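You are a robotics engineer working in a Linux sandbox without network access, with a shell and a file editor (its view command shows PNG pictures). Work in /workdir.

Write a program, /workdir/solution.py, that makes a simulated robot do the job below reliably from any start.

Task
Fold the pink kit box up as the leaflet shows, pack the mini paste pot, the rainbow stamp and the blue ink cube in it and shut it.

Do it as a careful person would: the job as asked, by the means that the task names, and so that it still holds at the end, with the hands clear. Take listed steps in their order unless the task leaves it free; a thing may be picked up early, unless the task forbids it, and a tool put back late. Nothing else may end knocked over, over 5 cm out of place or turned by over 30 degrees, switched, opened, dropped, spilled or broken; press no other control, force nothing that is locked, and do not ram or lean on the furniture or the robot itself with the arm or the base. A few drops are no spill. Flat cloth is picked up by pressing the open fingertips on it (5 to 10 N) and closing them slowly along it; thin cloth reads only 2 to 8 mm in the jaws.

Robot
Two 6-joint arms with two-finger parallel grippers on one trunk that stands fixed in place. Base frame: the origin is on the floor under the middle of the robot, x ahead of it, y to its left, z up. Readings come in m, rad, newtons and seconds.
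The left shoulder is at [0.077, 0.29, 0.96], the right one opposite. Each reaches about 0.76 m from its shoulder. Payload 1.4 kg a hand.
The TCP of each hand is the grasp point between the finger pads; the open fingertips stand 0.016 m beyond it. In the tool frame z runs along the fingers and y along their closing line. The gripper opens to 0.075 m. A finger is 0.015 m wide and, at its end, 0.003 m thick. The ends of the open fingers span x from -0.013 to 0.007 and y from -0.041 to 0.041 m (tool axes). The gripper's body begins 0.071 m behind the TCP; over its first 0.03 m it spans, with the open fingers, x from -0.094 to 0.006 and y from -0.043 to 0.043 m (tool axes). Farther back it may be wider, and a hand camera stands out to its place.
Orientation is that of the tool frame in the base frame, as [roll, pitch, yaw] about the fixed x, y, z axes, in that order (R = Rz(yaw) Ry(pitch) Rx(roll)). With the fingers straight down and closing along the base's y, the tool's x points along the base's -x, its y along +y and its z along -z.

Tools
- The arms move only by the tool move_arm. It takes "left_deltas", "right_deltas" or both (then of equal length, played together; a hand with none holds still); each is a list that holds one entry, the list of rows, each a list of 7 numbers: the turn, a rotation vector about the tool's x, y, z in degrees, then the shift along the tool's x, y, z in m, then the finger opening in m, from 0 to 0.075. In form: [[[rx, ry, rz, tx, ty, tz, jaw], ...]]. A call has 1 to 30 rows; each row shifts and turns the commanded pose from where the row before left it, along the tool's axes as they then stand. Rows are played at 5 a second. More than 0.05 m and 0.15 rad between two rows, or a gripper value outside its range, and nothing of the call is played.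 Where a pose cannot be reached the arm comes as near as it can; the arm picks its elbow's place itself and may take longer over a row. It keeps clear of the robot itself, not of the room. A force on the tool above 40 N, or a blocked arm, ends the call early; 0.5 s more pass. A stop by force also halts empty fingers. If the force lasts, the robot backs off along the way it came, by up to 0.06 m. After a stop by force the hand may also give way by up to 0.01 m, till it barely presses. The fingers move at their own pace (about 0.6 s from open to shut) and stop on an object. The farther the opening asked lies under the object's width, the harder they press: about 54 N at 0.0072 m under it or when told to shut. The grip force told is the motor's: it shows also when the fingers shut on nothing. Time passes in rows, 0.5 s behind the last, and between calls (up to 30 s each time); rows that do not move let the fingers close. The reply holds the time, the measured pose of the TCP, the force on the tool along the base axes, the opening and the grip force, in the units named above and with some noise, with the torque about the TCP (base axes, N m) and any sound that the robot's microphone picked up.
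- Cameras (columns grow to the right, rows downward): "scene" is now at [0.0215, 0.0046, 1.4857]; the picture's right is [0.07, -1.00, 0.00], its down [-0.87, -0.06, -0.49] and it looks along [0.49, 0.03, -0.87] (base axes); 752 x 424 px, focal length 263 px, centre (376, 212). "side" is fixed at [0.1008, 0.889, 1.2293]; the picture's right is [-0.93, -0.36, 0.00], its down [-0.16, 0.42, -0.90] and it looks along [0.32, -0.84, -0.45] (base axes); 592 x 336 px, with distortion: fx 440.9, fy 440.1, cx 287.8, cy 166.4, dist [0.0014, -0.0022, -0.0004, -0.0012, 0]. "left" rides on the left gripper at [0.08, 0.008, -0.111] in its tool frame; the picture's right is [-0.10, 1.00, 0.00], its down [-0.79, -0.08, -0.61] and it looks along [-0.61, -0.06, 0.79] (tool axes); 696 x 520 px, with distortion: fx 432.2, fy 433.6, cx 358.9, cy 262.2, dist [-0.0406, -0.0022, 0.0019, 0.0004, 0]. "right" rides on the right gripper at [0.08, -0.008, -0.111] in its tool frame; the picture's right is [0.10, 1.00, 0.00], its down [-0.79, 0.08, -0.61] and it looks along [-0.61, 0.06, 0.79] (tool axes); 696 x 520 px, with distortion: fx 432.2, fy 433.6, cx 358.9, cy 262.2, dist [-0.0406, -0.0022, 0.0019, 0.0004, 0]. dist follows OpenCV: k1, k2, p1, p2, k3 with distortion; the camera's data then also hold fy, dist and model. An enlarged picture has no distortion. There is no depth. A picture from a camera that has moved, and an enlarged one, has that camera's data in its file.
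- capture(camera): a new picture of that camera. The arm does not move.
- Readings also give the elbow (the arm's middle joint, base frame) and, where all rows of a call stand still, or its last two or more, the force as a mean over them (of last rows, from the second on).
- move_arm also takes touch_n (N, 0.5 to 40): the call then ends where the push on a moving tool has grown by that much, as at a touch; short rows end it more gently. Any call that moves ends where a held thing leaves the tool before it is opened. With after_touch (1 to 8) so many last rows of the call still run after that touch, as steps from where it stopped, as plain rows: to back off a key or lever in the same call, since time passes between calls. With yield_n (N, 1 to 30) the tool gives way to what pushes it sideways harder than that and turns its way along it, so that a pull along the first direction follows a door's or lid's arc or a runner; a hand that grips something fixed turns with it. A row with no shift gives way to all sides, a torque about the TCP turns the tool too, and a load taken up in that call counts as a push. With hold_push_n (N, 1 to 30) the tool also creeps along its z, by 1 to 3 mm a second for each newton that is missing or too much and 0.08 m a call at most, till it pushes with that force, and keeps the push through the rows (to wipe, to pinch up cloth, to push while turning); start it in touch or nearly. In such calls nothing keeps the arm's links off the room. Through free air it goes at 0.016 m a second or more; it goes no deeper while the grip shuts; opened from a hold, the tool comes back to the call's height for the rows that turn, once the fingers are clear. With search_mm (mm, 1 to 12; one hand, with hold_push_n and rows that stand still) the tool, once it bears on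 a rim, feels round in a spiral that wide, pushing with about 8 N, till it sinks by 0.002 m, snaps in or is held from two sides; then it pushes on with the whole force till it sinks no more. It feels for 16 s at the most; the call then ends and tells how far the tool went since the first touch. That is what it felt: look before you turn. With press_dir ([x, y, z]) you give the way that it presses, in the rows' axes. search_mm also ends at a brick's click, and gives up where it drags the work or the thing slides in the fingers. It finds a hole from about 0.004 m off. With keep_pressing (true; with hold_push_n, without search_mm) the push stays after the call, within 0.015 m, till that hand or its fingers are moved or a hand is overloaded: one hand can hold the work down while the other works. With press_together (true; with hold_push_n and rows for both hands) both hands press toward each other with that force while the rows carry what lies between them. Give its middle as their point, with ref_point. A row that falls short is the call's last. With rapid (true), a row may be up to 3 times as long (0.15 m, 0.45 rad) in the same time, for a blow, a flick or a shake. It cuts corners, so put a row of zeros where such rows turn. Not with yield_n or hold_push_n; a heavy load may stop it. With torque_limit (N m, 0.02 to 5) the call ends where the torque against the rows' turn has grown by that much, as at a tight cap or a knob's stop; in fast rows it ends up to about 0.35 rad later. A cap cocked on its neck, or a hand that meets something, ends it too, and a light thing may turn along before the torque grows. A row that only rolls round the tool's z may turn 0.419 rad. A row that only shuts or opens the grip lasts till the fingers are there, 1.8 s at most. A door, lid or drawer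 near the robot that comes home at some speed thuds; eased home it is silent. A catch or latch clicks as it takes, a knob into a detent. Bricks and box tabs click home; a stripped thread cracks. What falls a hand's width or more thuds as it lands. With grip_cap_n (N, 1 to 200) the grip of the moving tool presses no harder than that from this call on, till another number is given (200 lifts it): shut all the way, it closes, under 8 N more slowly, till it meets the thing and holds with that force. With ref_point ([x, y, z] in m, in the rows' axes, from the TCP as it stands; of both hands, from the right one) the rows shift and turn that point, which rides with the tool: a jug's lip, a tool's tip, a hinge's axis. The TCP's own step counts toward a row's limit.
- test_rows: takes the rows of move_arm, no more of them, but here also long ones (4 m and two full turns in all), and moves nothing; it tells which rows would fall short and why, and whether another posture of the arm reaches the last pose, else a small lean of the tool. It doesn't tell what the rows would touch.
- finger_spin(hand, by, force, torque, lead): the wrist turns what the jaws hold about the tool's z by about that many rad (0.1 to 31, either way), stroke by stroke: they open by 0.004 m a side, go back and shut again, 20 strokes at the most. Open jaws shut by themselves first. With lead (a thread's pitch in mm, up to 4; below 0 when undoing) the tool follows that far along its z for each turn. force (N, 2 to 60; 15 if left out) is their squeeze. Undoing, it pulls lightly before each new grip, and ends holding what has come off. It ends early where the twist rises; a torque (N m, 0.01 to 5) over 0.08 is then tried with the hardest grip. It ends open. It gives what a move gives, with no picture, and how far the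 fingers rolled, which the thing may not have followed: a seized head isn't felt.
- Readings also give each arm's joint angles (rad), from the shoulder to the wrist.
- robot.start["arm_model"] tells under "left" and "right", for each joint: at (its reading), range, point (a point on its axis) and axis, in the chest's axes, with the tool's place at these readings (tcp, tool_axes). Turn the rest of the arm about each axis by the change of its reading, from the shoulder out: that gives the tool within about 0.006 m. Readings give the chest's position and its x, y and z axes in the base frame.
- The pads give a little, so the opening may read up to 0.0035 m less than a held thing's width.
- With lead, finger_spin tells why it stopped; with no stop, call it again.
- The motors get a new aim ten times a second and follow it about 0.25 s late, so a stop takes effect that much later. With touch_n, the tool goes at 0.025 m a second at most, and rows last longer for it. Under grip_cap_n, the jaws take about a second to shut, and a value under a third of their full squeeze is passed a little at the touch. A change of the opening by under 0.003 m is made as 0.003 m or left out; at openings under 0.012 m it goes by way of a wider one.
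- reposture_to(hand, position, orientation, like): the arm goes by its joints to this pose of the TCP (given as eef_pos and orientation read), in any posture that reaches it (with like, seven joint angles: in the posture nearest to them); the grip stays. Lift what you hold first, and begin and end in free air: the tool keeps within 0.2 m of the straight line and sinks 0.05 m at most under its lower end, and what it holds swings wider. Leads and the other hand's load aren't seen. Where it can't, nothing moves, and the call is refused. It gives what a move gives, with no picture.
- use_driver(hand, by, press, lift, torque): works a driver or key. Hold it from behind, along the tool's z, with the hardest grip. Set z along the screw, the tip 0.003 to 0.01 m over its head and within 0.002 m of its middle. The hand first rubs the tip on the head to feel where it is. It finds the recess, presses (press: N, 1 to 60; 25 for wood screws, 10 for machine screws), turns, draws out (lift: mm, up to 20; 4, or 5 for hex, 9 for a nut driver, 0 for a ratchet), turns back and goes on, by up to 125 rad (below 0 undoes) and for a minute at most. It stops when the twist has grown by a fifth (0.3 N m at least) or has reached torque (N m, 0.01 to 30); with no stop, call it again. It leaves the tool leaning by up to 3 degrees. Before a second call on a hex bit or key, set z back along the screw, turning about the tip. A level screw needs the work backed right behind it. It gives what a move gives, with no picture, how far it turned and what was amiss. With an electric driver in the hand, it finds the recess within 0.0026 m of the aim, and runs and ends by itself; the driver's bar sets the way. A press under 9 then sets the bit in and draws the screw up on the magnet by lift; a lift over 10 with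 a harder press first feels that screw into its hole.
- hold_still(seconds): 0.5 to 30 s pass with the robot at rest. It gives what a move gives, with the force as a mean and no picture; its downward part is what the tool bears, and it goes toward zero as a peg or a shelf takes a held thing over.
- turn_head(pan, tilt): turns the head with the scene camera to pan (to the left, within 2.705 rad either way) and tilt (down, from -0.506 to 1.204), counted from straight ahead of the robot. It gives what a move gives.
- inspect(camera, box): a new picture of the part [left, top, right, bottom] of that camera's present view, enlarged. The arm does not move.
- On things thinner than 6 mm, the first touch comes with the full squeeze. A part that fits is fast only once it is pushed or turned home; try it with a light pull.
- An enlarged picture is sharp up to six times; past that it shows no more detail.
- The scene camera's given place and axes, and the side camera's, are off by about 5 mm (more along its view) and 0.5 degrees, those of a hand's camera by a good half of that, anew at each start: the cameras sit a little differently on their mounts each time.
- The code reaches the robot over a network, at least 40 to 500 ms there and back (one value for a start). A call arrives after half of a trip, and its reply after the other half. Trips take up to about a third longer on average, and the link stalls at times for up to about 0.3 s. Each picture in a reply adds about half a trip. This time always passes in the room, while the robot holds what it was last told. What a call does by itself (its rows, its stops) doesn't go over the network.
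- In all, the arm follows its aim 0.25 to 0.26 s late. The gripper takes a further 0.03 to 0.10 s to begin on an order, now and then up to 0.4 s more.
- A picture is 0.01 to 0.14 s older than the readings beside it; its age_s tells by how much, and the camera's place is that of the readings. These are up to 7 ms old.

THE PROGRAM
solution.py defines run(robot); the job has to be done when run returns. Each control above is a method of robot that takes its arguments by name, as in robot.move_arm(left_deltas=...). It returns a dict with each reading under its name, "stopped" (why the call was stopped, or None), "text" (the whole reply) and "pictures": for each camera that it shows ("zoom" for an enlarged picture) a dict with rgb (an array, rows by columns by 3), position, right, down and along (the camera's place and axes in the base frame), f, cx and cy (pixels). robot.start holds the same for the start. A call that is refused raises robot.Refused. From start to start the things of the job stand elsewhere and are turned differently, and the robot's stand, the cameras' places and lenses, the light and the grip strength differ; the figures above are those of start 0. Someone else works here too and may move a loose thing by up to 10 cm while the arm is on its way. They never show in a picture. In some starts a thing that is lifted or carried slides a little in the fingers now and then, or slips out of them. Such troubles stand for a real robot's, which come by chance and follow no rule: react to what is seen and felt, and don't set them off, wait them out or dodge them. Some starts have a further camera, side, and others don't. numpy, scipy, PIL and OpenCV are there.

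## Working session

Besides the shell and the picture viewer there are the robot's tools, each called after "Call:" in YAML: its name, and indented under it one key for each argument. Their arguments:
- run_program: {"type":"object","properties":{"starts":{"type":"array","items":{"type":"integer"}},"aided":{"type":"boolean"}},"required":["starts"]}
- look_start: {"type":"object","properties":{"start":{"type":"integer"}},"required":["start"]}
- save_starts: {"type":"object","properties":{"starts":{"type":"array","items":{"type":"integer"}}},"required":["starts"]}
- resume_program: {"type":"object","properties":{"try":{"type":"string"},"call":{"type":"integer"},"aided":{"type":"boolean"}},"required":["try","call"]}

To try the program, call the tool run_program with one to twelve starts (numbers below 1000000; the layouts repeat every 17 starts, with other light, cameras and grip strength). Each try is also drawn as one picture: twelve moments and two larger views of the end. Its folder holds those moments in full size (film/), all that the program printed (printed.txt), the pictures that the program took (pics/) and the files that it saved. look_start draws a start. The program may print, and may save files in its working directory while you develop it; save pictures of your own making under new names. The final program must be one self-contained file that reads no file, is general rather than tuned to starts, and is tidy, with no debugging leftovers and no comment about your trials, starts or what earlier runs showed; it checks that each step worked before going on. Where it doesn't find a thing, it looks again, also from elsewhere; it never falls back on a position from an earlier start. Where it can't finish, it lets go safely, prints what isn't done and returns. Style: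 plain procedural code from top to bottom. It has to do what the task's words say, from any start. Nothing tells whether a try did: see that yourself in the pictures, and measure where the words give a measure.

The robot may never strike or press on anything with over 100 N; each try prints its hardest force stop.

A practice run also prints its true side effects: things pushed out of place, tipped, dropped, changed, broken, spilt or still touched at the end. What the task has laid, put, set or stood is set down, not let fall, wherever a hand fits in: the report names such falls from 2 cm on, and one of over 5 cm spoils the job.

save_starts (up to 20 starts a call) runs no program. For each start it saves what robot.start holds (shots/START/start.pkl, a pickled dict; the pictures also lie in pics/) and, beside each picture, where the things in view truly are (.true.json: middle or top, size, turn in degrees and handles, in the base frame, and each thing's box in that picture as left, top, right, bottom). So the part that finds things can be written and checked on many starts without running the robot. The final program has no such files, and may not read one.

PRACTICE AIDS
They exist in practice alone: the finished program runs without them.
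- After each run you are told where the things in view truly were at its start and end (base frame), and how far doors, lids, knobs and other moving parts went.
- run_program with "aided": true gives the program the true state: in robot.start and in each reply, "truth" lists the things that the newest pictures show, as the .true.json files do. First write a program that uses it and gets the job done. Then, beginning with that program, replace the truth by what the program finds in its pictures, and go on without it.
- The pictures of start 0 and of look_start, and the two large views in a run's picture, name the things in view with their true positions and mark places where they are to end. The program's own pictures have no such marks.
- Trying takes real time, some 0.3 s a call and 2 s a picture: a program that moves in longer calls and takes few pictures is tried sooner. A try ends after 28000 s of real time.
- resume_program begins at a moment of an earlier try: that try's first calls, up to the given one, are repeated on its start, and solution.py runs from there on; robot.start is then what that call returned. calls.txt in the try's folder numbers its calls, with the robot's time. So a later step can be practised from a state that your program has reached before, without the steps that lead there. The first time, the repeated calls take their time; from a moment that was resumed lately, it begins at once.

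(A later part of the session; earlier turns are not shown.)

```bash
cd /workdir && cat dev/job1.py
```

```text
# ---- the sides --------------------------------------------------------------------------
def overhang(y):
    """How far the blank's near edge stands out over the board's rim."""
    return -BOARD[0] - tf(inv(S['board']) @ S['B'], np.stack([0 * y - 0.1332, y, 0 * y], -1))[..., 0]
def slide_blank(way):
    """Draw the blank toward the robot by its far edge."""
    B = S['B']; y, lean, out = grid(np.arange(-0.08, 0.095, 0.015), np.arange(0, 50, 6), [0.005, 0.008, 0.012]); jaw = 0.05
    R = B[:3, :3] @ turns(Y, -lean) @ DOWN; at = [0.004, 0, 0.016]; P = lambda x, z, aside=0: tf(B, np.c_[x + 0 * y, y + aside, z + 0 * y])
    G = np.stack([poses(R, P(0.1332 + out, 0.035), at), poses(R, P(0.1332 + out, 0), at), poses(R, P(0.1352 - way, 0), at)], 1)
    inside = np.minimum(on_board(P(0.1332 + out, 0, -jaw / 2)), on_board(P(0.1332 + out, 0, jaw / 2)))
    cost = lean / 30 + 15 * np.abs(y - 0.04) + 150 * (0.012 - out) + np.where(inside < 0.002, np.inf, 0)
    (i, score), h = min([(best(h, G, jaw, cost, cloud(PANELS), rival=[]), h) for h in H], key=lambda plan: plan[0][1])
    if score == np.inf: raise Trouble('no hand reaches the far edge of the blank')
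    G = G[i]; note('slide', h, way, y[i], lean[i], out[i]); rest(other(h)); travel(h, G[0], jaw); G = look_again('floor', h, 0.006) @ G; B = S['B']
    line(**{h: moved(G[1], 0.005 * Z)}); settle(h); line(**{h: [G[1]] * 3}, push={h: -4 * Z}); push = B[:3, :3] @ [-3, 0, -4]; goal = G[2]
    for _ in range(3):
        line(**{h: goal}, step=0.004, push={h: push}); short = (tf(here(h), at) - tf(G[2], at)) @ B[:3, 0]
        if short < 0.004: break
        goal = moved(goal, -min(short, 0.012) * B[:3, 0])
    line(**{h: [moved(here(h), 0.004 * Z)] * 2}); line(**{h: moved(aim(h), 0.04 * Z)}, step=0.02); S['B'] = moved(B, -way * B[:3, 0])
LIFT_JAW = 0.04
def lift_plan():
    """How the inner face of the right hand's outer finger can raise the near side by its overhanging edge: score, poses, lean, and the left hand's poses."""
    B = S['B']; y, lean, slant, flip = grid(np.arange(-0.06, 0.061, 0.02), [11, 16, 21], np.arange(-36, 37, 12), [0, 180])
    R = B[:3, :3] @ turns(Y, -lean) @ turns(X, slant) @ turns(Z, 90 + flip) @ DOWN; at = np.c_[0 * y + 0.001, -np.sign(R[:, :, 1] @ B[:3, 0]) * LIFT_JAW / 2, 0 * y + 0.0095]
    t = np.radians((90 - lean)[:, None] * np.linspace(0, 1, 13)); x = -0.081 - 0.0525 * np.c_[np.full((len(y), 2), 1.15), np.cos(t)]; z = np.c_[0 * y + 0.04, 0 * y, 0.0525 * np.sin(t)] + 0.0005
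    G = poses(R[:, None], tf(B, np.stack([x, y[:, None] + 0 * x, z], -1)), at[:, None])
    cost = (21 - lean) / 15 + np.abs(slant) / 30 + 10 * np.abs(y) + np.where(overhang(y) < 0.009, np.inf, 60 * np.maximum(0, 0.015 - overhang(y)))
    score, _, i, P = with_pin(['right'], G[:, [0, 1, 8, 14]], LIFT_JAW, cost, cloud(PANELS)); note('lift', score)
    return score, G[i], lean[i], P
def lift_near_side(G, lean, P):
    """The left hand holds the floor down; the right one presses on the near side's edge, lifts it by friction and takes it."""
    h = 'right'; travel(h, G[0], LIFT_JAW); travel('left', P[0], 0); G = look_again('floor', h, 0.006) @ G; B = S['B']; pin('left', P[1], 18)
    line(right=moved(G[1], 0.008 * Z)); settle(h); line(right=G[1], step=0.003); S['loose'].add('left side')
    t = np.radians(np.linspace(0, 90 - lean, 13)); inward = np.minimum(7.5, 4.5 * np.tan(np.maximum(0, np.radians(68 - lean) - t))); round_ = np.minimum(2.8, 10 * t)
    F = np.c_[inward * np.cos(t) + round_ * np.sin(t), 0 * t, round_ * np.cos(t) - inward * np.sin(t)] @ B[:3, :3].T
    line(right=G[2], step=0.002, push={h: F[0] / 3}); press(h, F[0], 3); line(right=list(G[3:]), step=0.02, push={h: F[1:]}); rep(h, 'up')
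    S['ang']['left side'] = 90 - lean; deep = backed(G[-1], -0.02); line(right=deep, step=0.004, push={h: F[-1] / 2 + 2 * deep[:3, 2]}); rep(h, 'deep')
    across = np.sign(G[0, :3, 1] @ B[:3, 0]) * G[0, :3, 1]
    line(right=moved(deep, across * (0.001 - LIFT_JAW / 2)), step=0.0041, jaws={h: [0.032, 0.024, 0.016, 0, 0]}, push={h: F[-1] / 2})
    grip(h, 0, 200); took(h, 'left side'); rep(h, 'shut'); unpin('left'); rest('left')
def capture_motions(name, gain):
    """Motions in which open jaws come over a side's edge, steeper than it by `gain` degrees, and bend it up as they shut."""
    grips, along, slant = pinches(name, np.arange(-0.06, 0.061, 0.015), [0.04], np.arange(-50, 51, 10)); end = S['ang'][name] + gain
    edge = np.r_[np.array(PANELS[name][2]) * 0.1332, CARD / 2]; jaws = np.linspace(0.027 * np.tan(np.radians(gain)), 0, 6)
    E = tf(S['B'] @ fold(name, end - np.degrees(np.arctan(jaws / 0.027))), edge); F = S['B'] @ fold(name, end); G = moved((F @ grips)[:, None], E - E[-1] + F[:3, 2] * jaws[:, None] / 2)
    return np.concatenate([backed(G[:, :1], 0.045), G], 1), grips, np.abs(slant) / 35 + 10 * np.abs(along), jaws
def capture_plan(name, hands, gains, states):
    """The best way to take a side and bring it through the states: score, hand, gain, poses and openings."""
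    found = (np.inf,); near = [cloud([name, 'floor'])] * 3 + [cloud([name], *s) for s in states]; F = panel_path(name, states)
    for gain in gains:
        G, grips, cost, jaws = capture_motions(name, gain); P = np.concatenate([G[:, [0, 1, -1]], F @ grips[:, None]], 1); cost = cost + gain / 12
        for h in hands:
            if gain / 12 > found[0]: break
            i, score = best(h, P, np.r_[[jaws[0] + 0.016] * 2, np.full(1 + len(F), 0.004)], cost, near, 0.002, None if len(hands) == 1 else [], 30)
            if score < found[0]: found = (score, h, gain, G[i], jaws)
    return found
def capture(name, h, gain, G, jaws):
    travel(h, G[0], np.clip(jaws[0] + 0.016, 0.03, 0.075)); G = look_again(name, h, 0.01) @ G; S['loose'].add(name)
    line(**{h: backed(G[1], 0.03)}); settle(h, 0.0015); line(**{h: G[1]}, step=0.006); settle(h, 0.002); rep(h, 'over')
    if gain > 5: line(**{h: list(G[1:])}, step=1, jaws={h: np.where(jaws < 0.012, 0, jaws)})
    grip(h, 0, 200); S['ang'][name] += gain; took(h, name); rep(h, 'captured')
def tip_blank():
    """The right hand presses the overhanging edge down, so that the blank tips up and the left one can take the far side."""
    B = S['B']; out = overhang(np.array([-0.08, 0.08])).max(); deg = np.degrees(np.arcsin(0.008 / max(out, 0.012))) - 2; pivot = -BOARD[0] * X
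    up = S['board'] @ poses(turns(Y, -deg), pivot, pivot) @ inv(S['board']) @ B; R, lean = stances(25); skip = ['left side', 'left front ear', 'left back ear']
    y, k = grid(np.arange(-0.07, 0.071, 0.02), range(len(R))); k = k.astype(int); P = np.c_[0 * y - 0.1285, y, 0 * y + CARD]
    G = poses(R[k, None], np.stack([tf(B, P) + 0.04 * Z, tf(B, P), tf(up, P), tf(B, P) + 0.03 * Z, tf(B, P) + [0.02, -0.15, 0.06]], 1) + 0.0035 * Z, BALL)
    G = G[choose('tip the blank up', 'right', G, 0, lean[k] / 20 + 200 * (out - overhang(y)) + 8 * np.abs(y + 0.03), [cloud(skip)] * 2 + [cloud(skip, up)] * 3)]
    travel('right', G[0], 0); look_again('floor', 'right', 0.004); line(right=moved(G[1], 0.006 * Z)); settle('right')
    line(right=[G[1], G[2]], step=0.002, push={'right': -3 * Z}); press('right', -6 * Z, 3); S['B'] = up; S['held']['right'] = None; rep('right', 'tipped'); look('left')
    score, *plan = capture_plan('right side', ['left'], range(36, 69, 4), [state(ang={'right side': 75})]); note('capture', score, *plan[:2])
    if score == np.inf: raise Trouble('the left hand finds no way to take the far side')
    capture('right side', *plan); del S['held']['right']; press('right'); line(right=list(G[3:])); rest('right')
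    follow([s for s in [state(B, {'right side': deg}) for deg in range(76, 130, 8)] if can_follow('left', [s])][:1] or [state()])
def first_side():
    """Slide the blank over the board's rim, then get hold of one side: the near one by its edge, or else the far one by tipping it up."""
    for _ in range(6):
        score, *plan = lift_plan(); B = S['B']; way = 0.016 - overhang(np.array(-0.04))
        if score < 7: return lift_near_side(*plan)
        S['B'] = moved(B, -way * S['board'][:3, 0]); hopeless = way < 0.004 or lift_plan()[0] > 6; S['B'] = B
        if hopeless: way = 0.018 - overhang(np.array([-0.08, 0.08])).max()
        if hopeless and way < 0.003: return tip_blank()
        slide_blank(way); rest('left'); rest('right'); look(*H)
    raise Trouble("the blank does not slide over the board's rim")
def footprint(boxes):
    return np.vstack([tf(B, DOTS[n]) for B in boxes for n in PANELS])[::2, :2]
def placement():
    """Where the box is best folded: before the robot, on the board, and clear of what stands about."""
    x, y, yaw = grid(np.arange(0.35, 0.46, 0.01), np.arange(-0.04, 0.2, 0.01), np.arange(18, 37, 3)); B = poses(turns(Z, yaw), np.c_[x, y, 0 * x + S['board'][2, 3]])
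    inside = on_board(tf(B, [[0.081, 0.02, 0], [-0.081, 0.02, 0], [0, -0.0845, 0], [0, 0.0845, 0]])).min(1)
    u, v, _ = tf(inv(S['board']) @ B, [[0.1222, 0.276, 0], [0.0615, 0.3422, 0], [0.1332, -0.14, 0], [0.1332, 0.14, 0], [-0.0615, 0.3422, 0]]).T
    P = tf(inv(B), [M[:3, 3] for M in S['things'].values()]); crowded = (cdist(P.reshape(-1, 3)[:, :2], footprint([np.eye(4)])).min(1) < 0.041).reshape(len(B), -1).sum(1)
    cost = 0.5 * crowded + ((x - 0.385) / 0.025) ** 2 + ((y - 0.05) / 0.04) ** 2 + ((yaw - 24) / 6) ** 2 + np.where((inside < 0.012) | (u.max(0) > 0.19) | (v.max(0) > 0.42), np.inf, 0)
    note('place', *[v[cost.argmin()] for v in (x, y, yaw)])
    return B[cost.argmin()]
def carry(wall, B):
    """Take the box by a wall and set it down at B."""
    way = lambda: [state(C, {wall: max(S['ang'][wall], 75)}) for C in (moved(S['B'], 0.008 * Z), moved(B, 0.008 * Z), B)]
    for h in list(S['held']):
        if not can_follow(h, way()): bend(h, wall); rest(h); look(*H)
    h = hold(wall, way()); follow(way()); rep(h, 'placed')
def bend(h, name):
    """Turn the held side as far as the arm allows, bring it back to where it will stay, and let go."""
    for deg in range(144, 85, -6):
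        if can_follow(h, [state(ang={name: a}) for a in (80, (80 + deg) / 2, deg)]): break
    note('bend', deg); follow([state(ang={name: deg})], {h: -5 * Z}); rep(h, 'bent'); dwell(8 if deg > 130 else 2)
    follow([state(ang={name: max(62, 0.56 * deg)})], {h: -2 * Z}); let_go(h); S['ang'][name] = 0.56 * deg
def fold_side(name):
    """Take a side and turn it as far past upright as an arm can."""
    for end in (140, 125, 110):
        score, *plan = capture_plan(name, H, range(0, 31, 6), [state(ang={name: a}) for a in (90, (90 + end) / 2, end)])
        if score < 10: break
    else: raise Trouble('no hand finds a way to fold the ' + name)
    note('side', name, end, score, *plan[:2]); rest(other(plan[0])); capture(name, *plan); bend(plan[0], name); rest(plan[0])
def raised(name, deg, wall=None):
    """The state in which a panel lies where it is and the rest of the box is turned up about its crease; a held side stays upright."""
    ang = {**S['ang'], name: deg}; B = panel(name) @ inv(frames(np.eye(4), ang)[name])
    if wall: ang[wall] = 75 - 0.8 * deg
    return moved(B, max(0, S['board'][2, 3] - tf(B, DOTS['floor'])[:, 2].min()) * Z), ang
def prefold(name, wall):
    """Give the flat side its first bend: one hand holds it down while the other lifts the rest of the box by the other side."""
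    way = lambda most: [raised(name, a, wall) for a in np.linspace(S['ang'][name], most, 7)]
    def plan(hands, grips, cost):
        for most in (68, 60, 52, 44):
            G, near = hold_motions(wall, way(most)[2::2], grips); score, h, i, P = with_pin(hands, G, 0.012, cost, near, way(most)[2::2], name)
            if score < 7: break
        return score + (68 - most) / 6, h, G[i, 1], P, most
    (h, (_, held)), = S['held'].items(); score, _, G, P, most = plan([h], held[None], np.zeros(1))
    if score > 8: bend(h, wall); rest(h); look(*H); score, h, G, P, most = plan(H, *wall_grips(wall))
    if score == np.inf: raise Trouble('the hands find no way to lift the ' + name)
    g = other(h); kept = 0.52 * most; note('prefold', name, h, wall, score, most); rest(g); was = S['B']
    if h not in S['held']: grasp(h, wall, G)
    travel(g, P[0], 0); look_again(name, g); states = way(most); took(h, wall); S['loose'].add(name)
    pin(g, moved(P[1], (S['B'] @ inv(was) @ P[1] - P[1])[:3, 3] * [1, 1, 0])); follow(states); rep(h, 'raised'); dwell(2)
    follow([s for s in states[-2::-1] if s[1][name] > kept] + [raised(name, kept, wall)]); unpin(g); rest(g)
    follow([(B, {**ang, name: kept}) for B, ang in states[::-1] if ang[name] < kept]); rep(h, 'down')
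def start_sides(place):
    """Get hold of one side, carry the blank to its place by it, and give the other side its first bend."""
    flat, up = sorted(SIDES, key=S['ang'].get)
    if S['ang'][up] < 25: first_side()
    elif S['ang'][up] < 58: fold_side(up); look(*H)
    flat, up = sorted(SIDES, key=S['ang'].get); carry(up, place); prefold(flat, up)
    for h in list(S['held']): bend(h, up)
# ---- the ears ---------------------------------------------------------------------------------
def sweep_motions(ear, end):
    """Motions in which shut fingers come down beside an ear of an upright side and push it round to `end`, low down so that the side stays put."""
    at, out, axis = crease(ear); deg = np.linspace(S['ang'][ear], end, 10); states = [state(ang={ear: a}) for a in deg]; F = panel_path(ear, states); n = F[:, :3, 2]; upward = axis * np.sign(F[0, 2, :3] @ axis)
    R, lean = stances(43, 8); r, k = grid([0.033, 0.041], range(len(R))); k = k.astype(int); R, lean = R[k, None], lean[k]
    face = np.swapaxes(tf(F, at + r[:, None] * out), 0, 1); rise = F[:, :3, :3] @ upward; face += rise * ((S['B'][2, 3] + 0.016 - face[..., 2]) / rise[:, 2])[..., None]
    x, y, z = (np.einsum('nsi,si->ns', R[..., i] + 0 * n, n) for i in range(3))
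    shank = np.maximum(0.005 * x, -0.04 * x) + 0.009 * np.abs(y) - 0.034 * z; ball = face - np.maximum(0.005, shank)[..., None] * n; start = ball[:, :1] - 0.012 * n[0]
    G = poses(R, np.concatenate([start - 0.065 * R[..., 2], start, ball], 1), BALL); high = np.maximum(0, shank - 0.002)
    cost = lean / 40 + 50 * (0.041 - r) + 60 * high.max(1) + 200 * high[:, -2:].mean(1)
    return G, cost, n * np.minimum(1.2, (deg - deg[0]) / 25)[:, None], states
def fold_ear(ear, end):
    """Push an ear well past its place and keep it there a while, as the other hand holds the box by its floor or its front wall."""
    G, cost, push, states = sweep_motions(ear, end); some = [0, 1, 5, 8, 11]; P = None; near = [cloud()] * 2 + [cloud([ear], *states[j - 2]) for j in some[2:]]
    if S['held']: h = 'left'; i, score = best(h, G[:, some], 0, cost, near, 0.002)
    else: score, h, i, P = with_pin(H, G[:, some], 0, cost, near, states[-1:])
    if score == np.inf: raise Trouble('the hands find no way to fold the ' + ear)
    g = other(h); note('sweep', ear, h, score, cost[i]); was = S['B']
    if P is not None: rest(g)
    travel(h, G[i, 0], 0)
    if P is not None: travel(g, P[0], 0)
    look_again(PANELS[ear][0], h); G, _, push, states = sweep_motions(ear, end); G = G[i]; S['loose'].add(ear)
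    if P is not None: pin(g, moved(P[1], (S['B'] @ inv(was) @ P[1] - P[1])[:3, 3] * [1, 1, 0]))
    line(**{h: G[1]}); settle(h, 0.0015); line(**{h: list(G[2:])}, step=1, push={h: push}); rep(h, 'end'); bear(h, push[-1], unit(push[-1])); rep(h, 'borne'); dwell(5)
    back = [j for j in range(8, -1, -1) if states[j + 1][1][ear] > 0.56 * end - 8]
    line(**{h: list(G[2:][back])}, step=1, push={h: push[back] * np.linspace(0.7, 0, len(back))[:, None]})
    S['ang'][ear] = 0.56 * end; line(**{h: backed(aim(h), 0.06)}, step=0.015)
    if P is not None: unpin(g)
    rest(h)
def refold(ear):
    hold('front wall', [state()], ['right']); follow([state()], {'right': -8 * Z}); fold_ear(ear, 166); follow([state()])
```

```bash
cd /workdir && cat dev/job2.py dev/job3.py dev/job4.py
```

```text
# ---- the loose things --------------------------------------------------------------------
def thing_grips(name):
    """Grips from above in a thing's own frame, how far askew each may be set on, their cost, the width between the fingers and the opening."""
    turn, lean, askew = grid(np.arange(0, 360, 15 if name == POT else 90), np.r_[-53, -50, np.arange(-48, 49, 6), 50, 53], [0] if name == POT else [-20, -10, 0, 10, 20])
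    width = np.where(turn % 180, *SIZES[name][:2]); height = 0.013 + max(0, S['board'][2, 3] - S['things'][name][2, 3]); R = turns(Z, turn) @ turns(Y, lean) @ DOWN
    G = poses(R, height * Z - 0.012 * R[:, :, 2] * [1, 1, 0] * (np.abs(lean)[:, None] > 45), [-0.001, 0, 0.008])
    return G, poses(turns(Z, askew), 0 * G[:, :3, 3]), np.abs(lean) / 20 + np.abs(askew) / 12 + 50 * (width - 0.035), width, width + 0.024 + 0.0004 * np.abs(askew)
def shift_plan(name, spots, cost):
    """The best way to pick a thing up and set it on one of the spots: score, hand, poses for both ends, width and opening, and its new place."""
    grips, askew, price, width, jaw = thing_grips(name); near = cloud([name]); G = level(S['things'][name], 0.012 * Z) @ askew @ grips; found = (np.inf,)
    G = np.stack([moved(backed(G, 0.02), 0.07 * Z), backed(G, 0.045), G], 1)
    for h in H:
        ok = np.flatnonzero(room(h, G).min(1) > 0.07); ok = ok[np.argsort(price[ok])[:80]]; scores = price[ok] + np.array([best(h, G[i:i + 1], jaw[i], 0, near, 0.002, [])[1] for i in ok])
        for first, i in sorted(zip(scores, ok))[:14]:
            if first >= found[0]: break
            P = spots @ grips[i]; P = np.stack([moved(P, 0.085 * Z), P], 1); j, score = best(h, P, width[i] + 0.014, cost, near, 0.004, [], 20)
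            if first + score < found[0]: found = (first + score, h, G[i], P[j], width[i], min(0.075, jaw[i]), spots[j])
    return found
def check_grip(h, name, width):
    if abs(gap(h) - width) > 0.006: S['missing'].add(name); raise Trouble('the %s is not in the grip' % name)
def shift_thing(name, score, h=None, G=None, P=None, width=0, jaw=0, spot=None):
    if score == np.inf: raise Trouble('no hand finds a way to move the ' + name)
    note('move', name, h, score, np.degrees(np.arccos(-G[2, 2, 2])), spot[:2, 3].round(2)); rest(other(h)); travel(h, G[1], jaw); G = look_again(name, h, 0.01) @ G
    line(**{h: backed(G[2], 0.028)}); settle(h, 0.0015); line(**{h: G[2]}, step=0.007); settle(h, 0.002); grip(h, 0, 15); rep(h, 'grip'); check_grip(h, name, width)
    line(**{h: G[0]}, step=0.015); check_grip(h, name, width); del S['things'][name]; travel(h, P[0]); S['things'][name] = spot; check_grip(h, name, width)
    line(**{h: moved(P[1], 0.008 * Z)}, step=0.015); settle(h, 0.002); line(**{h: moved(P[1], -0.002 * Z)}, step=0.004); rep(h, 'down'); grip(h, width + 0.014, 200); line(**{h: P[0]}, step=0.015)
def in_way(name, zone):
    return cdist([S['things'][name][:2, 3]], zone).min() < 0.04
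def others(name):
    return [M[:2, 3] for n, M in S['things'].items() if n != name]
def set_aside(name, zone):
    """Move a thing to a handy place on the board, away from the points `zone`."""
    spots = resting(*grid(np.arange(-0.135, 0.136, 0.015), np.arange(-0.375, 0.1, 0.015), np.arange(0, 360, 30))); P = spots[:, :2, 3]
    free, away = cdist(P, zone).min(1), cdist(P, others(name)).min(1); k = (free > 0.05) & (away > 0.06); far = cdist(P, [S['arm'][h]['point'][0, :2] for h in H]).min(1)
    shift_thing(name, *shift_plan(name, spots[k], 25 * np.maximum(0, [0.09 - free, 0.09 - away, far - 0.42]).sum(0)[k]))
def packed(name):
    return name not in S['missing'] and np.abs(tf(inv(S['B']), S['things'][name][:3, 3]))[:2].max() < 0.07
def pack(name):
    x, y, yaw = grid([-0.033, 0.033], [-0.028, 0.036], np.arange(0, 360, 15)); spots = S['B'] @ poses(turns(Z, yaw), np.c_[x, y, 0 * x + CARD])
    k = cdist(spots[:, :2, 3], others(name)).min(1) > 0.052; plan = shift_plan(name, spots[k], np.abs((yaw[k] + 45) % 90 - 45) / 60)
    if plan[0] < 4.5: shift_thing(name, *plan)
    else: set_aside(name, cloud(SIZES)[:-1, :2])
def find_missing():
    """Go over the board with the hand cameras until all things have been seen."""
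    for u, v in ((-0.09, -0.24), (-0.09, -0.35), (0.09, -0.35), (0.09, -0.24), (0, -0.08), (0, 0.1), (0, 0.3)):
        h = 'right' if v < 0 else 'left'
        if S['missing']: rest(other(h)); view(h, tf(S['board'], [u, v, 0]))
    if S['missing']: raise Trouble('the %s is nowhere to be seen' % ' and the '.join(S['missing']))
# ---- the front wall -----------------------------------------------------------------------
def on_face(name, ang, r):
    """The point of a panel's outer face that lies r from the middle of its crease, in the box's frame."""
    at, out, _ = crease(name)
    return tf(frames(np.eye(4), {**S['ang'], **ang})[name], at + r * out - CARD / 2 * Z)
def leaning(point, lean):
    """A tool that stands on a point and leans toward the box's front, with its fingers shutting across the front wall."""
    return poses(turns(X, lean) @ DOWN, point)
def variants(P):
    """The motion P shifted along the wall, slanted and turned about, with the cost of each."""
    along, slant, flip = grid([-0.04, -0.02, 0, 0.02], np.arange(-30, 31, 10), [0, 180])
    G = moved(np.array(P) @ poses(turns(Y, slant) @ turns(Z, flip), np.zeros((len(flip), 3)), [0.001, 0, 0.015])[:, None], along[:, None, None] * X)
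    return S['B'] @ G, 15 * np.abs(along) + np.abs(slant) / 20
def rolled(a, b):
    """The angles of the front wall's three panels when it stands at a and the inner wall is turned against it by b."""
    top = min(0.85 * b, 97)
    return {'front wall': a, 'wall top': top, 'inner wall': b - top}
def front_angles():
    return S['ang']['front wall'], S['ang']['wall top'] + S['ang']['inner wall']
def roll_motions():
    """Shut fingers push the front wall up and roll the inner wall over it."""
    a, b = front_angles(); steps = [(t, b) for t in np.linspace(a, 72, 4)] + [(90, t) for t in np.linspace(b, 150, 9)]
    P = [leaning(on_face('inner wall', rolled(a, b), 0.02), np.interp(b, [20, 150], [55, 12])) for a, b in steps]; P = [moved(P[0], [0, -0.045, 0.04]), moved(P[0], [0, -0.045, -0.003])] + P
    b = np.radians([0, 0] + [b for _, b in steps]); push = np.c_[0 * b, np.cos(b), -np.sin(b)] * np.interp(range(len(b)), [2, 3, 6, 8], [0, 1.2, 1.2, 8])[:, None]
    return *variants(P), push @ S['B'][:3, :3].T
def squeeze_motions(a, b):
    """One finger pushes the front wall up; the other then draws the inner wall down against it."""
    P = [leaning(on_face('front wall', rolled(t, b), 0.03), np.interp(t, [a, 90], [max(38, 92 - a), 38])) @ poses(np.eye(3), 0.035 * Y) for t in np.linspace(a, 90, 4)]; jaws = [0.07] * 6
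    P = [backed(moved(P[0], -0.008 * Y), 0.06), moved(P[0], -0.008 * Y)] + P
    for b, r, low in ((80, 0.033, 0.03), (95, 0.033, 0.028), (110, 0.033, 0.026), (125, 0.034, 0.024), (140, 0.034, 0.022), (155, 0.035, 0.02), (168, 0.035, 0.018)):
        inner, outer = on_face('inner wall', rolled(90, b), r), on_face('front wall', rolled(90, b), low); span = inner - outer
        P.append(leaning((inner + outer) / 2, np.degrees(np.arctan2(span[2], span[1])))); jaws.append(np.linalg.norm(span))
    return *variants(P), np.array(jaws)
def roll_front():
    """The left hand braces the near side; the right one rolls the inner wall over, squeezes it shut and seats its tabs."""
    h = 'right'; wall = 'left side'; G, cost, push = roll_motions(); some = [0, 1, 2, 6, 9, 12, 14]
    G = G[choose('roll the inner wall', h, G[:, some], 0, cost, [cloud()] + [cloud(FRONT)] * 6, 0.002, [])]; Q, cost, jaws = squeeze_motions(50, 85)
    Q = Q[choose('squeeze the front wall', h, Q, jaws, cost + np.abs(postures(h, Q[:, -1]) - postures(h, G[-1]))[:, 5], cloud(FRONT), 0.002, [])]
    grips, cost = wall_grips(wall); P, near = hold_motions(wall, [state(ang={wall: 89.5})], grips)
    j = choose('brace', 'left', P, 0.012, cost + 30 * np.maximum(0, 0.03 - grips[:, 1, 3]), near, 0.002, np.vstack([swept(h, G[some], 0), swept(h, Q[::2], jaws[::2])]))
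    rest(h); was = S['B']; grasp('left', wall, P[j, 1]); follow([state()], {'left': -12 * Z}); travel(h, G[0], 0); look_again('floor', h, 0.008)
    G, Q = S['B'] @ inv(was) @ G, S['B'] @ inv(was) @ Q; line(right=G[1]); settle(h, 0.002); line(right=list(G[2:6]), step=1, push={h: push[2:6]}); rep(h, 'up')
    follow([state(ang={wall: 89.5})], {'left': -12 * Z}); rep('left', 'braced'); S['loose'].update(FRONT)
    for k in range(6, len(G), 3): line(right=list(G[k:k + 3]), step=1, turn=20, push={h: push[k:k + 3]})
    bear(h, push[-1], unit(push[-1])); rep(h, 'borne'); dwell(2)
    line(right=list(G[-2:-6:-1]), step=1, turn=20, push={h: push[-2:-6:-1] * [[0.6], [0.4], [0.2], [0]]}); line(right=moved(G[-5], 0.05 * Z), step=0.015); rep(h, 'off')
    S['ang'].update(rolled(50, 85)); travel(h, Q[0], jaws[0]); Q = look_again('floor', h, 0.008) @ Q; line(right=Q[1]); settle(h, 0.002); rep(h, 'at'); inward = S['B'][:3, 1]
    line(right=list(Q[2:6]), step=1, turn=20, push={h: np.outer([0, 2, 3, 4], inward)}); rep(h, 'up')
    for k in range(6, len(Q)): line(right=Q[k], step=0.006, jaws={h: jaws[k]}, push={h: 3 * inward - np.interp(k, [6, 9, 12], [1, 4, 1]) * Z})
    rep(h, 'squeezed'); S['ang'].update(dict.fromkeys(FRONT + SIDES, 90)); mark('squeezed'); seat(h); leave(h); let_go('left')
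def seat(h):
    """Squeeze the doubled wall shut, then draw its inner half down into the slots with a light grip."""
    grip(h, 0, 200); dwell(1); rep(h, 'shut'); took(h, 'front wall'); press(h)
    grip(h, 0, 12); dwell(1); press(h, -12 * Z, 3); press(h, -22 * Z, 3); dwell(1); rep(h, 'down')
    press(h, rows=3); grip(h, 0.02, 200); rep(h, 'open'); del S['held'][h]
def raise_front():
    """Give the flat front wall its first bend by tipping the box onto it, then roll it."""
    if S['ang']['front wall'] < 15:
        way = lambda: [raised('front wall', a) for a in np.linspace(S['ang']['front wall'], 48, 7)]
        h = hold('left side', way()[3::3], H, -0.03); states = way(); S['loose'].add('front wall'); follow(states, {h: -4 * Z}); rep(h, 'raised'); dwell(2)
        follow([(B, {**ang, 'front wall': max(24, ang['front wall'])}) for B, ang in states[-2::-1]]); rep(h, 'down'); hands_off(); look(*H)
    roll_front()
# ---- the lid ---------------------------------------------------------------------------------
def tray_at(yaw, pitch=0):
    """The tray's pose while the lid is worked on: on the board before the robot, or tipped onto its front edge."""
    p = np.array([0.38, 0.03, 0]); p += S['board'][:3, 0] * max(0, -0.095 - tf(inv(S['board']), p)[0]); B = poses(turns(Z, yaw) @ turns(X, pitch), p)
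    return moved(B, (S['board'][2, 3] + 0.003 * (pitch > 0) - tf(B, DOTS['floor'] - CARD / 2 * Z)[:, 2].min()) * Z)
# the pinch (along the crease, from it, slant, which way round); the way and the end (tray's yaw, back wall, lid, the panel itself); seconds to wait
TWISTS = {'right lid wing': ((-0.062, 0.038, 90, 1), [(25, 87, 0, 20), (25, 65, 15, 90), (28, 47, 28, 166)], (27, 28, 12, 93), 8),
          'left lid wing': ((0.059, 0.039, -78, 0), [(25, 48, 14, 75), (25, 53, 14, 166)], (25, 26, 8, 93), 8),
          'flap': ((0.007, 0.029, 30, 1), [(15, 30, 8, 70), (5, 25, 8, 115)], (5, 22, 8, 60), 2)}
def twist(name):
    """The right hand tips the tray so that the left one can pinch a wing or the flap, and turn it well past its place."""
    (along, depth, slant, flip), way, kept, seconds = TWISTS[name]; now = dict(S['ang']); pinch = pinches(name, [along], [depth], [slant])[0][flip]
    at = lambda yaw, back, lid, deg: state(tray_at(yaw), {'back wall': back, 'lid': lid, name: deg})
    way = [at(*w) for w in way if w[3] > now[name] or w[3] == 20]; pitch = np.clip((15 if now[name] > 60 else 29) + 0.3 * (22 - now['back wall']), 10, 35)
    lift = lambda: [state(B) for B in (moved(S['B'], 0.004 * Z), moved(tray_at(25), 0.004 * Z), tray_at(25, pitch))]
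    hold('front wall', lift() + way[-1:], ['right']); rest('left'); follow(lift()); S['loose'].update(['back wall', 'lid']); look('left'); rep('right', 'shown')
    grasp('left', name, panel(name) @ pinch, 0.04); S['loose'].add(name)
    if now[name] > 60: way = way[-1:]
    elif now['back wall'] < 10: way = [at(25, 35, 0, S['ang'][name])] + way
    follow(way); rep('left', 'turned'); dwell(seconds); follow([at(*kept)]); del S['held']['left']; grip('left', 0.02); line(left=backed(aim('left'), 0.045))
    S['ang'].update({'back wall': 22, 'lid': 7})
def poke_motions(states, depth):
    """Motions in which shut fingers, at a steady lean, stay against the lid's outer face `depth` from its crease; their cost, and the way they push."""
    at, out, axis = crease('lid'); F = panel_path('lid', states); n = F[:, :3, 2]; R, lean = stances(61); s, k = grid([-0.02, 0, 0.02], range(len(R))); k = k.astype(int); R, lean = R[k], lean[k]
    P = tf(F, (at + depth[:, None] * out + s[:, None, None] * axis)[:, :, None])[:, :, 0]; facing = R[:, :, 2] @ n.T; off = 0.0043 + 0.03 * np.maximum(0, 0.3 - facing)
    cost = lean / 60 + 8 * np.abs(s) + 3 * np.maximum(0, 0.7 - facing[:, -1]) + 6 * np.maximum(0, -0.1 - facing[:, 0]) + 2 * np.abs(R[:, :, 0] @ S['B'][:3, 1])
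    return poses(R[:, None], P - off[..., None] * n, BALL), cost, n
def tuck_motions():
    """Motions in which the side of a shut finger takes the flap's tip round without slipping, and then stands on the front wall."""
    states = [state(ang={'flap': t}) for t in np.linspace(S['ang']['flap'], 106, 6)]; tip = tf(panel_path('flap', states), [0, 0.3422, CARD / 2]); B = S['B']
    lean, slant, flip = grid([14, 20], [-20, -10, 0, 10, 20], [0, 180]); R = B[:3, :3] @ turns(X, lean) @ turns(Y, slant) @ turns(Z, flip) @ DOWN
    G = poses(R[:, None], tip[None], np.c_[0 * lean + 0.001, 0.0045 * np.sign(R[:, :, 1] @ B[:3, 1]), 0 * lean + 0.003][:, None]); end = poses(R, tf(B, [0, -0.0765, 0.0605]), BALL)
    G = np.concatenate([moved(G[:, :1], 0.02 * Z - 0.025 * B[:3, 1]), moved(G[:, :1], -0.012 * B[:3, 1]), G, end[:, None]], 1)
    return G, np.abs(slant) / 20 + lean / 40, [cloud()] * 2 + [cloud(['flap'], *s) for s in states + states[-1:]]
def shut_lid():
    """The left fingertip brings the lid up and over, the right one guides the flap in, and the left one presses the lid home."""
    at = lambda back, lid: state(ang={'back wall': back, 'lid': lid}); b, l = S['ang']['back wall'], S['ang']['lid']; was = S['B']
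    states = [at(b + (90 - b) * t, l + (24 - l) * t) for t in np.linspace(0, 1, 7)] + [at(90, t) for t in (30, 36, 42, 48, 55, 62, 67, 72, 76, 80, 85, 90)]
    G, cost, n = poke_motions(states, np.interp(range(len(states)), [6, 12], [0.142, 0.115])); some = [0, 3, 6, 10, 12, 18]; start = backed(moved(G[:, :1], -0.012 * n[0]), 0.05)
    i = choose('shut the lid', 'left', np.concatenate([start, G[:, some]], 1), 0, cost, [cloud()] + [cloud(['lid'], *states[j]) for j in some], 0.001, []); G, start = G[i], start[i, 0]
    grips, cost = wall_grips('front wall'); P, near = hold_motions('front wall', states[6:7], grips)
    P = P[choose('hold the tray', 'right', P, 0.012, cost, near, 0.002, swept('left', G[some[:3]], 0)), 1]
    grasp('right', 'front wall', P); follow([state()], {'right': -10 * Z}); travel('left', start, 0); look_again('lid', 'left'); D = S['B'] @ inv(was); G = D @ G
    line(left=backed(D @ start, -0.05))
    for a, b in ((0, 4), (4, 7)): line(left=list(G[a:b]), step=0.012, push={'left': n[b - 1]})
    S['ang'].update({'back wall': 90, 'lid': 24}); rep('left', 'rise'); let_go('right'); rest('right')
    for a, b, push in ((7, 9, 1.5), (9, 11, 1.5), (11, 13, 0.8)):
        line(left=list(G[a:b]), step=0.008, push={'left': push * n[b]}); rep('left', 'fall')
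        if np.linalg.norm(miss('left')) > 0.012: raise Trouble('the lid jams')
    S['ang']['lid'] = 62; was = S['B']; look('right'); Q, cost, near = tuck_motions(); i = choose('tuck the flap in', 'right', Q, 0, cost, near, 0.001)
    travel('right', Q[i, 0], 0); look_again('flap', 'right'); Q = tuck_motions()[0][i]; G = S['B'] @ inv(was) @ G; y = S['B'][:3, 1]; line(right=Q[1]); settle('right', 0.0015)
    for k, push in ((2, 0.5), (4, 1.5), (6, 2.5)): line(right=list(Q[k:k + 2]), step=0.004, push={'right': push * y}); rep('right', 'flap')
    line(left=list(G[13:15]), right=[between(Q[7], Q[8], 0.5), Q[8]], step=0.004, push={'right': 2.5 * y, 'left': -2 * Z}); rep('right', 'end'); bear('right', 2.5 * y, y)
    line(left=list(G[15:17]), step=0.003, push={'left': -4 * Z}); rep('left', 'in'); line(right=moved(aim('right'), 0.01 * Z - 0.03 * y), step=0.005)
    line(left=list(G[17:]), step=0.003, push={'left': -5 * Z}); press('left', -12 * Z, 3); rep('left', 'pressed'); dwell(3)
    press('left'); line(left=moved(G[-1], 0.05 * Z), step=0.005); S['ang'].update({'lid': 92, 'flap': 88})
```

```bash
cd /workdir && cat dev/see.py dev/cal.py
```

```text
# ---- seeing the box ---------------------------------------------------------------------
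HINGES = list(PANELS)[1:]
STEP = 7
def border(name):
    """Points along a panel's free edges and its own crease, and the way out from each."""
    c = np.array(PANELS[name][3]); P, out = [], []
    for a, b in zip(c, np.roll(c, 1, 0)):
        t = np.arange(0.003, np.linalg.norm(b - a) - 0.002, 0.005); d = unit(b - a); n = np.array([d[1], -d[0]])
        P += list(a + t[:, None] * d); out += [n * np.sign(n @ (a - c.mean(0)))] * len(t)
    children = [np.float32(panel[3]) for panel in PANELS.values() if panel[0] == name]
    k = [all(cv2.pointPolygonTest(child, tuple(p), True) < -0.001 for child in children) for p in P]; P, out = np.array(P)[k], np.array(out)[k]
    P[:, 1] -= 0.002 * (P[:, 1] < -0.191) * (np.abs(np.abs(P[:, 0]) - 0.0452) < 0.017)
    return np.c_[P, np.full(len(P), CARD / 2)], np.c_[out, np.zeros(len(P))]
BORDERS = {name: border(name) for name in HINGES}
CORNERS = {name: np.array([(*c, CARD / 2) for c in panel[3]]) for name, panel in PANELS.items()}
def pixels(v, P):
    return P[..., :2] / np.maximum(P[..., 2:], 0.02) * v['f'] + v['centre']
def sample(image, uv):
    """A picture's values at many places; zero outside it."""
    n = uv[..., 0].size; flat = np.zeros((n // 1024 * 1024 + 1024, 2), np.float32); flat[:n] = uv.reshape(-1, 2)
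    return cv2.remap(image, flat.reshape(-1, 1024, 2), None, cv2.INTER_LINEAR).reshape(len(flat), -1)[:n].reshape(uv.shape[:-1] + image.shape[2:])
def robot_hides(M, rays):
    """Which rays of the camera at M may meet a hand, an arm or the beam."""
    rays = rays @ M[:3, :3].T; hands = [(inv(here(h)), gap(h)) for h in H]
    balls = np.vstack([swept(h, here(h), 0)[-13:] for h in H]); t = np.full(len(rays), 0.04); hit = np.zeros(len(rays), bool); live = np.arange(len(rays))
    for _ in range(24):
        P = M[:3, 3] + t[live, None] * rays[live]; beam = np.linalg.norm(np.maximum(0, [P[:, 0] - 0.15, P[:, 2] - 0.85, 0.8 - P[:, 2]]), axis=0)
        d = np.minimum.reduce([hand_distance(tf(G, P), jaw) for G, jaw in hands] + [(cdist(P, balls[:, :3]) - balls[:, 3]).min(1) - 0.004, beam - 0.008])
        met = d < 0.001 + 0.005 * t[live]; hit[live[met]] = True; t[live] += d; live = live[~met & (P[:, 2] > 0.72)]
    return hit
def prepare(camera, picture, M):
    """A picture without distortion, taken from the pose M, with maps of what is pink, of its edges, and of what may be hidden."""
    f = picture['f']; K = np.array([[f, 0, picture['cx']], [0, picture.get('fy', f), picture['cy']], [0, 0, 1.]]); plain = K.copy(); plain[1, 1] = f
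    rgb = cv2.undistort(picture['rgb'], K, np.array(picture.get('dist', [0.] * 5)), None, plain).astype(np.float32) * S['balance'][camera]
    rgb = cv2.GaussianBlur(rgb, (0, 0), 0.8); r, g, b = np.moveaxis(rgb, -1, 0); tint = (r + b) / 2 - g
    pink = ((tint > 0.085 * g + 4) & (r > b + 2) & (b > g) & (r > 62)).astype(np.uint8); inner = cv2.erode(cv2.morphologyEx(pink, cv2.MORPH_CLOSE, np.ones((7, 7))), np.ones((5, 5)))
    slope = lambda image: [cv2.Sobel(image, cv2.CV_32F, *d) / 8 for d in ((1, 0), (0, 1))]
    height, width = g.shape; u, w = np.meshgrid(np.arange(STEP // 2, width, STEP), np.arange(STEP // 2, height, STEP))
    rays = unit(np.stack([u - K[0, 2], w - K[1, 2], f + 0 * u], -1).reshape(-1, 3)); hidden = robot_hides(M, rays)
    shown = lambda: cv2.erode(cv2.resize(1 - np.float32(hidden.reshape(u.shape)), None, None, STEP, STEP, cv2.INTER_NEAREST), np.ones((7, 7)), borderValue=0); clear = shown()
    for name, thing in S['things'].items(): hidden |= np.linalg.norm(np.cross(rays, tf(inv(M) @ thing, [0, 0, 0.012])), axis=1) < 0.031
    down = rays @ M[:3, :3].T; reach = (M[2, 3] - S['board'][2, 3]) / np.maximum(1e-3, -down[:, 2]); ground = tf(inv(S['board']), M[:3, 3] + reach[:, None] * down)
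    seen = pink[w, u].ravel() > 0; near = cv2.dilate(pink, np.ones((5, 5))); area = (np.minimum(reach, np.linalg.norm(M[:3, 3] - S['B'][:3, 3]) + 0.05) * 1000 * STEP / f) ** 2
    return dict(M=M, f=f, centre=K[:2, 2], rgb=rgb, camera=camera, clear=clear, free=shown(), rays=np.float32(rays), pink=pink,
                bare=g[w, u].ravel()[~seen & ~hidden & (np.abs(ground[:, :2]) < BOARD).all(1)],
                worth=np.float32(area * np.where(seen, (ground[:, 0] < 0.19) & (np.abs(ground[:, 1]) < 0.42), -0.7 * ~hidden)),
                slopes=np.dstack([s * near / 6 for s in slope(tint)] + [s * inner / 0.04 for s in slope(np.log(g + 10))]))
def first_hit(F, P):
    """How many times as far as the points P the first panel lies on their rays; the panels' poses F and the points are in the camera's frame."""
    out = np.float32(99); P = np.float32(np.swapaxes(P, -1, -2))
    for name, M in F.items():
        V = tf(M, CORNERS[name]); sides = np.cross(V, np.roll(V, 1, -2)); sides *= np.sign(dot(sides, V.mean(-2, keepdims=True)))
        d = np.float32(np.concatenate([sides, (M[..., :3, 2] / (dot(M[..., :3, 2], V[..., 0, :]) + 1e-9))[..., None, :]], -2)) @ P
        out = np.where(d[..., :-1, :].min(-2) > 0, np.minimum(out, 1 / np.maximum(1e-6, d[..., -1, :])), out)
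    return out
def edges(v, F, names, offsets):
    """For the borders of these panels: where they show, the way across, whether they stand free and in sight, and how much of an edge lies at each offset."""
    shape = np.broadcast_shapes(*[F[n].shape for n in names]); M = np.stack([np.broadcast_to(F[n], shape) for n in names], -3)
    M = M[..., np.repeat(range(len(names)), [len(BORDERS[n][0]) for n in names]), :3, :]; P, out = (np.vstack([BORDERS[n][i] for n in names]) for i in (0, 1))
    P, out, up = np.einsum('...ij,...j', M[..., :3], P) + M[..., 3], np.einsum('...ij,...j', M[..., :3], out), M[..., 2]
    across = unit(np.cross(np.cross(out, up), P)); across *= np.sign(dot(across, out)); n = unit(across[..., :2])
    uv = pixels(v, P + across * np.abs(dot(across, up)) * CARD / 2); beyond = first_hit(F, P + 0.0025 * across)
    shown = ((beyond - 1) * P[..., 2] > 0.008) & (sample(v['free'], uv) > 0.5) & (P[..., 2] > 0.05)
    g = sample(v['slopes'], uv[..., None, :] + n[..., None, :] * offsets[:, None]); g = g[..., 0::2] * n[..., None, :1] + g[..., 1::2] * n[..., None, 1:]
    return uv, n, shown, np.where(beyond[..., None] > 9, -g[..., 0], np.abs(g[..., 1])), beyond > 9
def agreement(views, B, ang, names=()):
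    """How well states of the box explain the pictures, in square millimetres: by what is pink, and by the edges of the named panels."""
    total = 0; offsets = np.arange(-4.5, 5, 1.5)
    for v in views:
        F = frames(inv(v['M']) @ B, ang); total = total + (first_hit(F, v['rays']) < 9) @ v['worth']
        if names:
            _, _, shown, strength, _ = edges(v, F, names, offsets)
            total = total + 20 * (shown * ((np.minimum(1, strength) * np.exp(-offsets ** 2 / 40)).max(-1) - 0.4)).sum(-1)
    return total
def slide_to_fit(views, B, ang, most):
    """The place on the table where the box covers the pink best."""
    x, y, yaw = grid(*[[0, -1, 1]] * 3)
    for step in 0.002 * 2 ** np.arange(int(np.log2(most / 0.002)), -1, -1):
        for _ in range(8):
            C = poses(turns(Z, 300 * step * yaw) @ B[:3, :3], B[:3, 3] + step * np.c_[x, y, 0 * x]); i = (agreement(views, C, ang) - 15 * (x * x + y * y + yaw * yaw)).argmax(); B = C[i]
            if i == 0: break
    return B
def below(name):
    return [name] + [n for child, panel in PANELS.items() if panel[0] == name for n in below(child)]
GROUPS = [(['back wall', 'lid'], 10), (['left side'], 4), (['right side'], 4), (['front wall', 'wall top', 'inner wall'], 18)] + [([n], 4) for n in HINGES if 'ear' in n or 'wing' in n or n == 'flap']
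def scan_hinges(views, B, ang, expected, loose):
    """Try each hinge over its whole range; an angle far from the expected one needs good evidence."""
    ang = dict(ang)
    for group, step in GROUPS:
        if not set(group) & set(loose): continue
        most = 100 if len(group) > 1 else 125
        for axes in (lambda n: np.arange(0, most + 9, step), lambda n: ang[n] + np.arange(-2, 3) * step / 3)[:len(group)]:
            C = {n: np.r_[ang[n], expected[n], c] for n, c in zip(group, grid(*map(axes, group)))}
            doubt = sum(np.minimum(0.4 * (C[n] - expected[n]) ** 2, 120 + 2 * np.abs(C[n] - expected[n])) for n in group)
            i = (agreement(views, B, {**ang, **C}, below(group[0])) - doubt).argmax(); ang.update({n: C[n][i] for n in group})
    return ang
def fit_edges(views, B, ang, expected, spread, reaches):
    """Fit the box's pose and angles, and each camera's pose, to the edges found within `reaches` pixels of where they should be.
    expected: pose and angles; spread: how far the pose, the angles and each camera may be off. The cameras' poses are changed in the views."""
    n = 6 + len(HINGES); D = inv(expected[0]) @ B; spread = np.maximum(1e-7, spread); home = [v['M'] for v in views]
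    x = np.r_[rv(D), D[:3, 3], np.radians([ang[k] - expected[1][k] for k in HINGES]), np.zeros(6 * len(views))]
    unpack = lambda x: (expected[0] @ nudge(x), {**ang, **{k: expected[1][k] + np.degrees(x[..., 6 + j]) for j, k in enumerate(HINGES)}})
    for reach in reaches:
        offsets = np.arange(-reach - 1, reach + 1.1, 0.5); J, off, found = [], [], []
        for i, v in enumerate(views):
            own = np.r_[0:n, n + 6 * i:n + 6 * i + 6]; xs = x[own] + np.vstack([np.zeros(n + 6), 1e-5 * np.eye(n + 6)]); C, a = unpack(xs)
            F = frames(inv(home[i] @ nudge(xs[:, n:])) @ C, a); _, across, shown, g, outer = edges(v, {k: M[0] for k, M in F.items()}, HINGES, offsets)
            uv = pixels(v, np.concatenate([tf(F[k], BORDERS[k][0]) for k in HINGES], 1))
            peak = (g[:, 2:-2] >= g[:, 1:-3]) & (g[:, 2:-2] >= g[:, 3:-1]); j = (peak * g[:, 2:-2] * np.exp(-(offsets[2:-2] / reach) ** 2)).argmax(1)
            top = np.take_along_axis(g, j[:, None] + np.arange(5), 1); k = shown & (top[:, 2] > 0.45) & peak.any(1); w = np.maximum(1e-6, top - 0.5 * top[:, 2:3])
            rows = np.zeros((k.sum(), len(x))); rows[:, own] = ((uv[1:] - uv[0]) * across).sum(-1).T[k] / 1e-5
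            J.append(rows); off.append((offsets[j + 2] + w @ np.arange(-1, 1.1, 0.5) / w.sum(1))[k]); found.append((k, shown, (np.minimum(1, top[:, 2]) ** 2 * np.where(outer, 1, 0.3))[k]))
        J, off, sure = np.vstack(J), np.concatenate(off), np.concatenate([f[2] for f in found]); d = 0 * x; scale = max(0.6, reach / 4)
        for _ in range(6):
            w = sure / (1 + ((off - J @ d) / scale) ** 2) ** 2 / scale ** 2; A = J.T @ (J * w[:, None]) + np.diag(spread ** -2)
            d = np.linalg.solve(A, J.T @ (w * off) - x / spread ** 2)
        x = x + d
    for i, v in enumerate(views): v['M'] = home[i] @ nudge(x[n + 6 * i:]); v['matched'] = found[i][0].sum(); v['dbg'] = found[i]
    B, ang = unpack(x)
    return B, {k: float(a) for k, a in ang.items()}, inv(A), off - J @ d
def camera_pose(picture):
    return poses(Rv(rv(np.array([picture['right'], picture['down'], picture['along']]).T)), np.array(picture['position']))
def white_balance(rgb):
    """Gains that make the table and the walls grey."""
    p = rgb.reshape(-1, 3).astype(np.float32); p = p[(p.min(1) > 110) & (p.max(1) < 250) & (np.ptp(p, axis=1) < 0.17 * p[:, 1])]
    return np.median(p[:, 1:2] / p, 0) if len(p) > 100 else np.ones(3, np.float32)
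def eye(h):
    return here(h) @ S['arm'][h]['mount'] @ nudge(S['arm'][h]['error'][12:])
def hand_view(h):
    return prepare(h, call('capture', camera=h)['pictures'][h], eye(h))
def scene_view(P):
    """An enlarged picture of the part of the scene that holds the points P."""
    p = S['scene']; size = np.array(p['rgb'].shape[1::-1]); uv = pixels(dict(f=p['f'], centre=[p['cx'], p['cy']]), tf(inv(camera_pose(p)), P))
    low, high = uv.min(0) - 12, uv.max(0) + 12; half = np.clip(((high - low) / size).max(), 1 / 6, 1) * size / 2; middle = np.clip((low + high) / 2, half, size - half)
    p = call('inspect', camera='scene', box=[int(v) for v in (*(middle - half), *(middle + half))])['pictures']['zoom']
    return prepare('scene', p, S['scene fix'] @ camera_pose(p))
def fit_box(views):
    """Measure the box's pose and the angles of the hinges that have been worked on."""
    B, ang, loose = S['B'], S['ang'], S['loose']; homes = [v['M'] for v in views]; cameras = np.concatenate([np.repeat([0.005, 0.0012] if v['camera'] in H else [0.0005, 0.0004], 3) for v in views])
    hinges = np.radians([0 if n not in loose else 3 if n == 'wall top' else 8 for n in HINGES]); pose = [0.04, 0.04, 0.05, 0.006, 0.006, 0.004] if S['held'] else [0, 0, 0.05, 0.006, 0.006, 0]
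    if not S['held']:
        B = slide_to_fit(views, moved(level(B), (S['board'] - B)[2, 3] * Z), ang, 0.016)
        if explained(views, B, ang) < 0.75: B = search_box(views, B, 0.12, 40)
    for reaches in ((8, 4), (4, 2)):
        ang = scan_hinges(views, B, ang, S['ang'], loose)
        for v, M in zip(views, homes): v['M'] = M
        B, new, cov, _ = fit_edges(views, B, ang, (B, ang), np.r_[pose, hinges, cameras], reaches)
        ang.update({n: new[n] for n, var in zip(HINGES, np.diag(cov)[6:]) if var < np.radians(4) ** 2})
    S['B'], S['ang'] = B, ang
# ---- calibration ---------------------------------------------------------------------------
FLAT = dict.fromkeys(PANELS, 0.)
def fit_camera(v, turn, shift, reaches):
    """Fit a camera's pose to the flat blank; gives the weights of that pose, or nothing if the blank is not well seen."""
    _, _, cov, off = fit_edges([v], S['B'], FLAT, (S['B'], FLAT), np.r_[np.zeros(6 + len(HINGES)), [turn] * 3, [shift] * 3], reaches)
    if (np.abs(off) < 0.5).sum() < max(50, 0.7 * len(off)): return None
    return np.linalg.cholesky(inv(0.1 * cov[-6:, -6:] + np.diag(np.repeat([0.002, 0.0006], 3) ** 2))).T
def fit_arms(seen, first):
    """Find the arms' errors, and the scene camera's (first guess: `first`), from the poses in which the hand cameras saw the blank."""
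    spread = np.r_[np.tile(np.r_[np.radians([0.6, 0.6, 0.6, 4, 2.5, 3, 0.4, 1, 0.4]), [0.025] * 3, [0.005] * 3, [0.003] * 3], 2), 0.008, 0.008, 0.008, 0.01]
    middle = S['B'][:3, 3]; place = lambda x: poses(Rv(x[36] * Z), middle + x[37:], middle) @ first
    def misfit(z):
        x = z * spread; out = [z]
        for error, (h, a) in zip((x[:18], x[18:36]), S['arm'].items()):
            G = poses(DOWN, np.array([0.35, a['point'][0, 1], 0.87])); q = postures(h, G)
            out.append((fk(a, q + misread(a, q, error)) - G)[:3, 3] / 0.003)
            if not seen[h]: continue
            read, give, M, W = map(np.array, zip(*seen[h]))
            E = inv(place(x) @ M) @ fk(a, read + misread(a, read, error) + give) @ a['mount'] @ nudge(error[12:])
            out.append(np.einsum('nij,nj->ni', W, np.c_[rv(E), E[:, :3, 3]]).ravel())
        return np.concatenate(out)
    fit = least_squares(misfit, np.zeros(40), loss='soft_l1', f_scale=2, max_nfev=25); x = fit.x * spread; D = place(x) @ inv(S['scene fix'])
    for name in ('B', 'board', 'scene fix'): S[name] = D @ S[name]
    for name, thing in S['things'].items(): S['things'][name] = D @ thing
    for error, a in zip((x[:18], x[18:36]), S['arm'].values()): a['error'] = error
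    take(S['r'])
    for a in S['arm'].values(): a['aim'] = a['q']
    return np.abs(fit.fun[40:]).mean()
```

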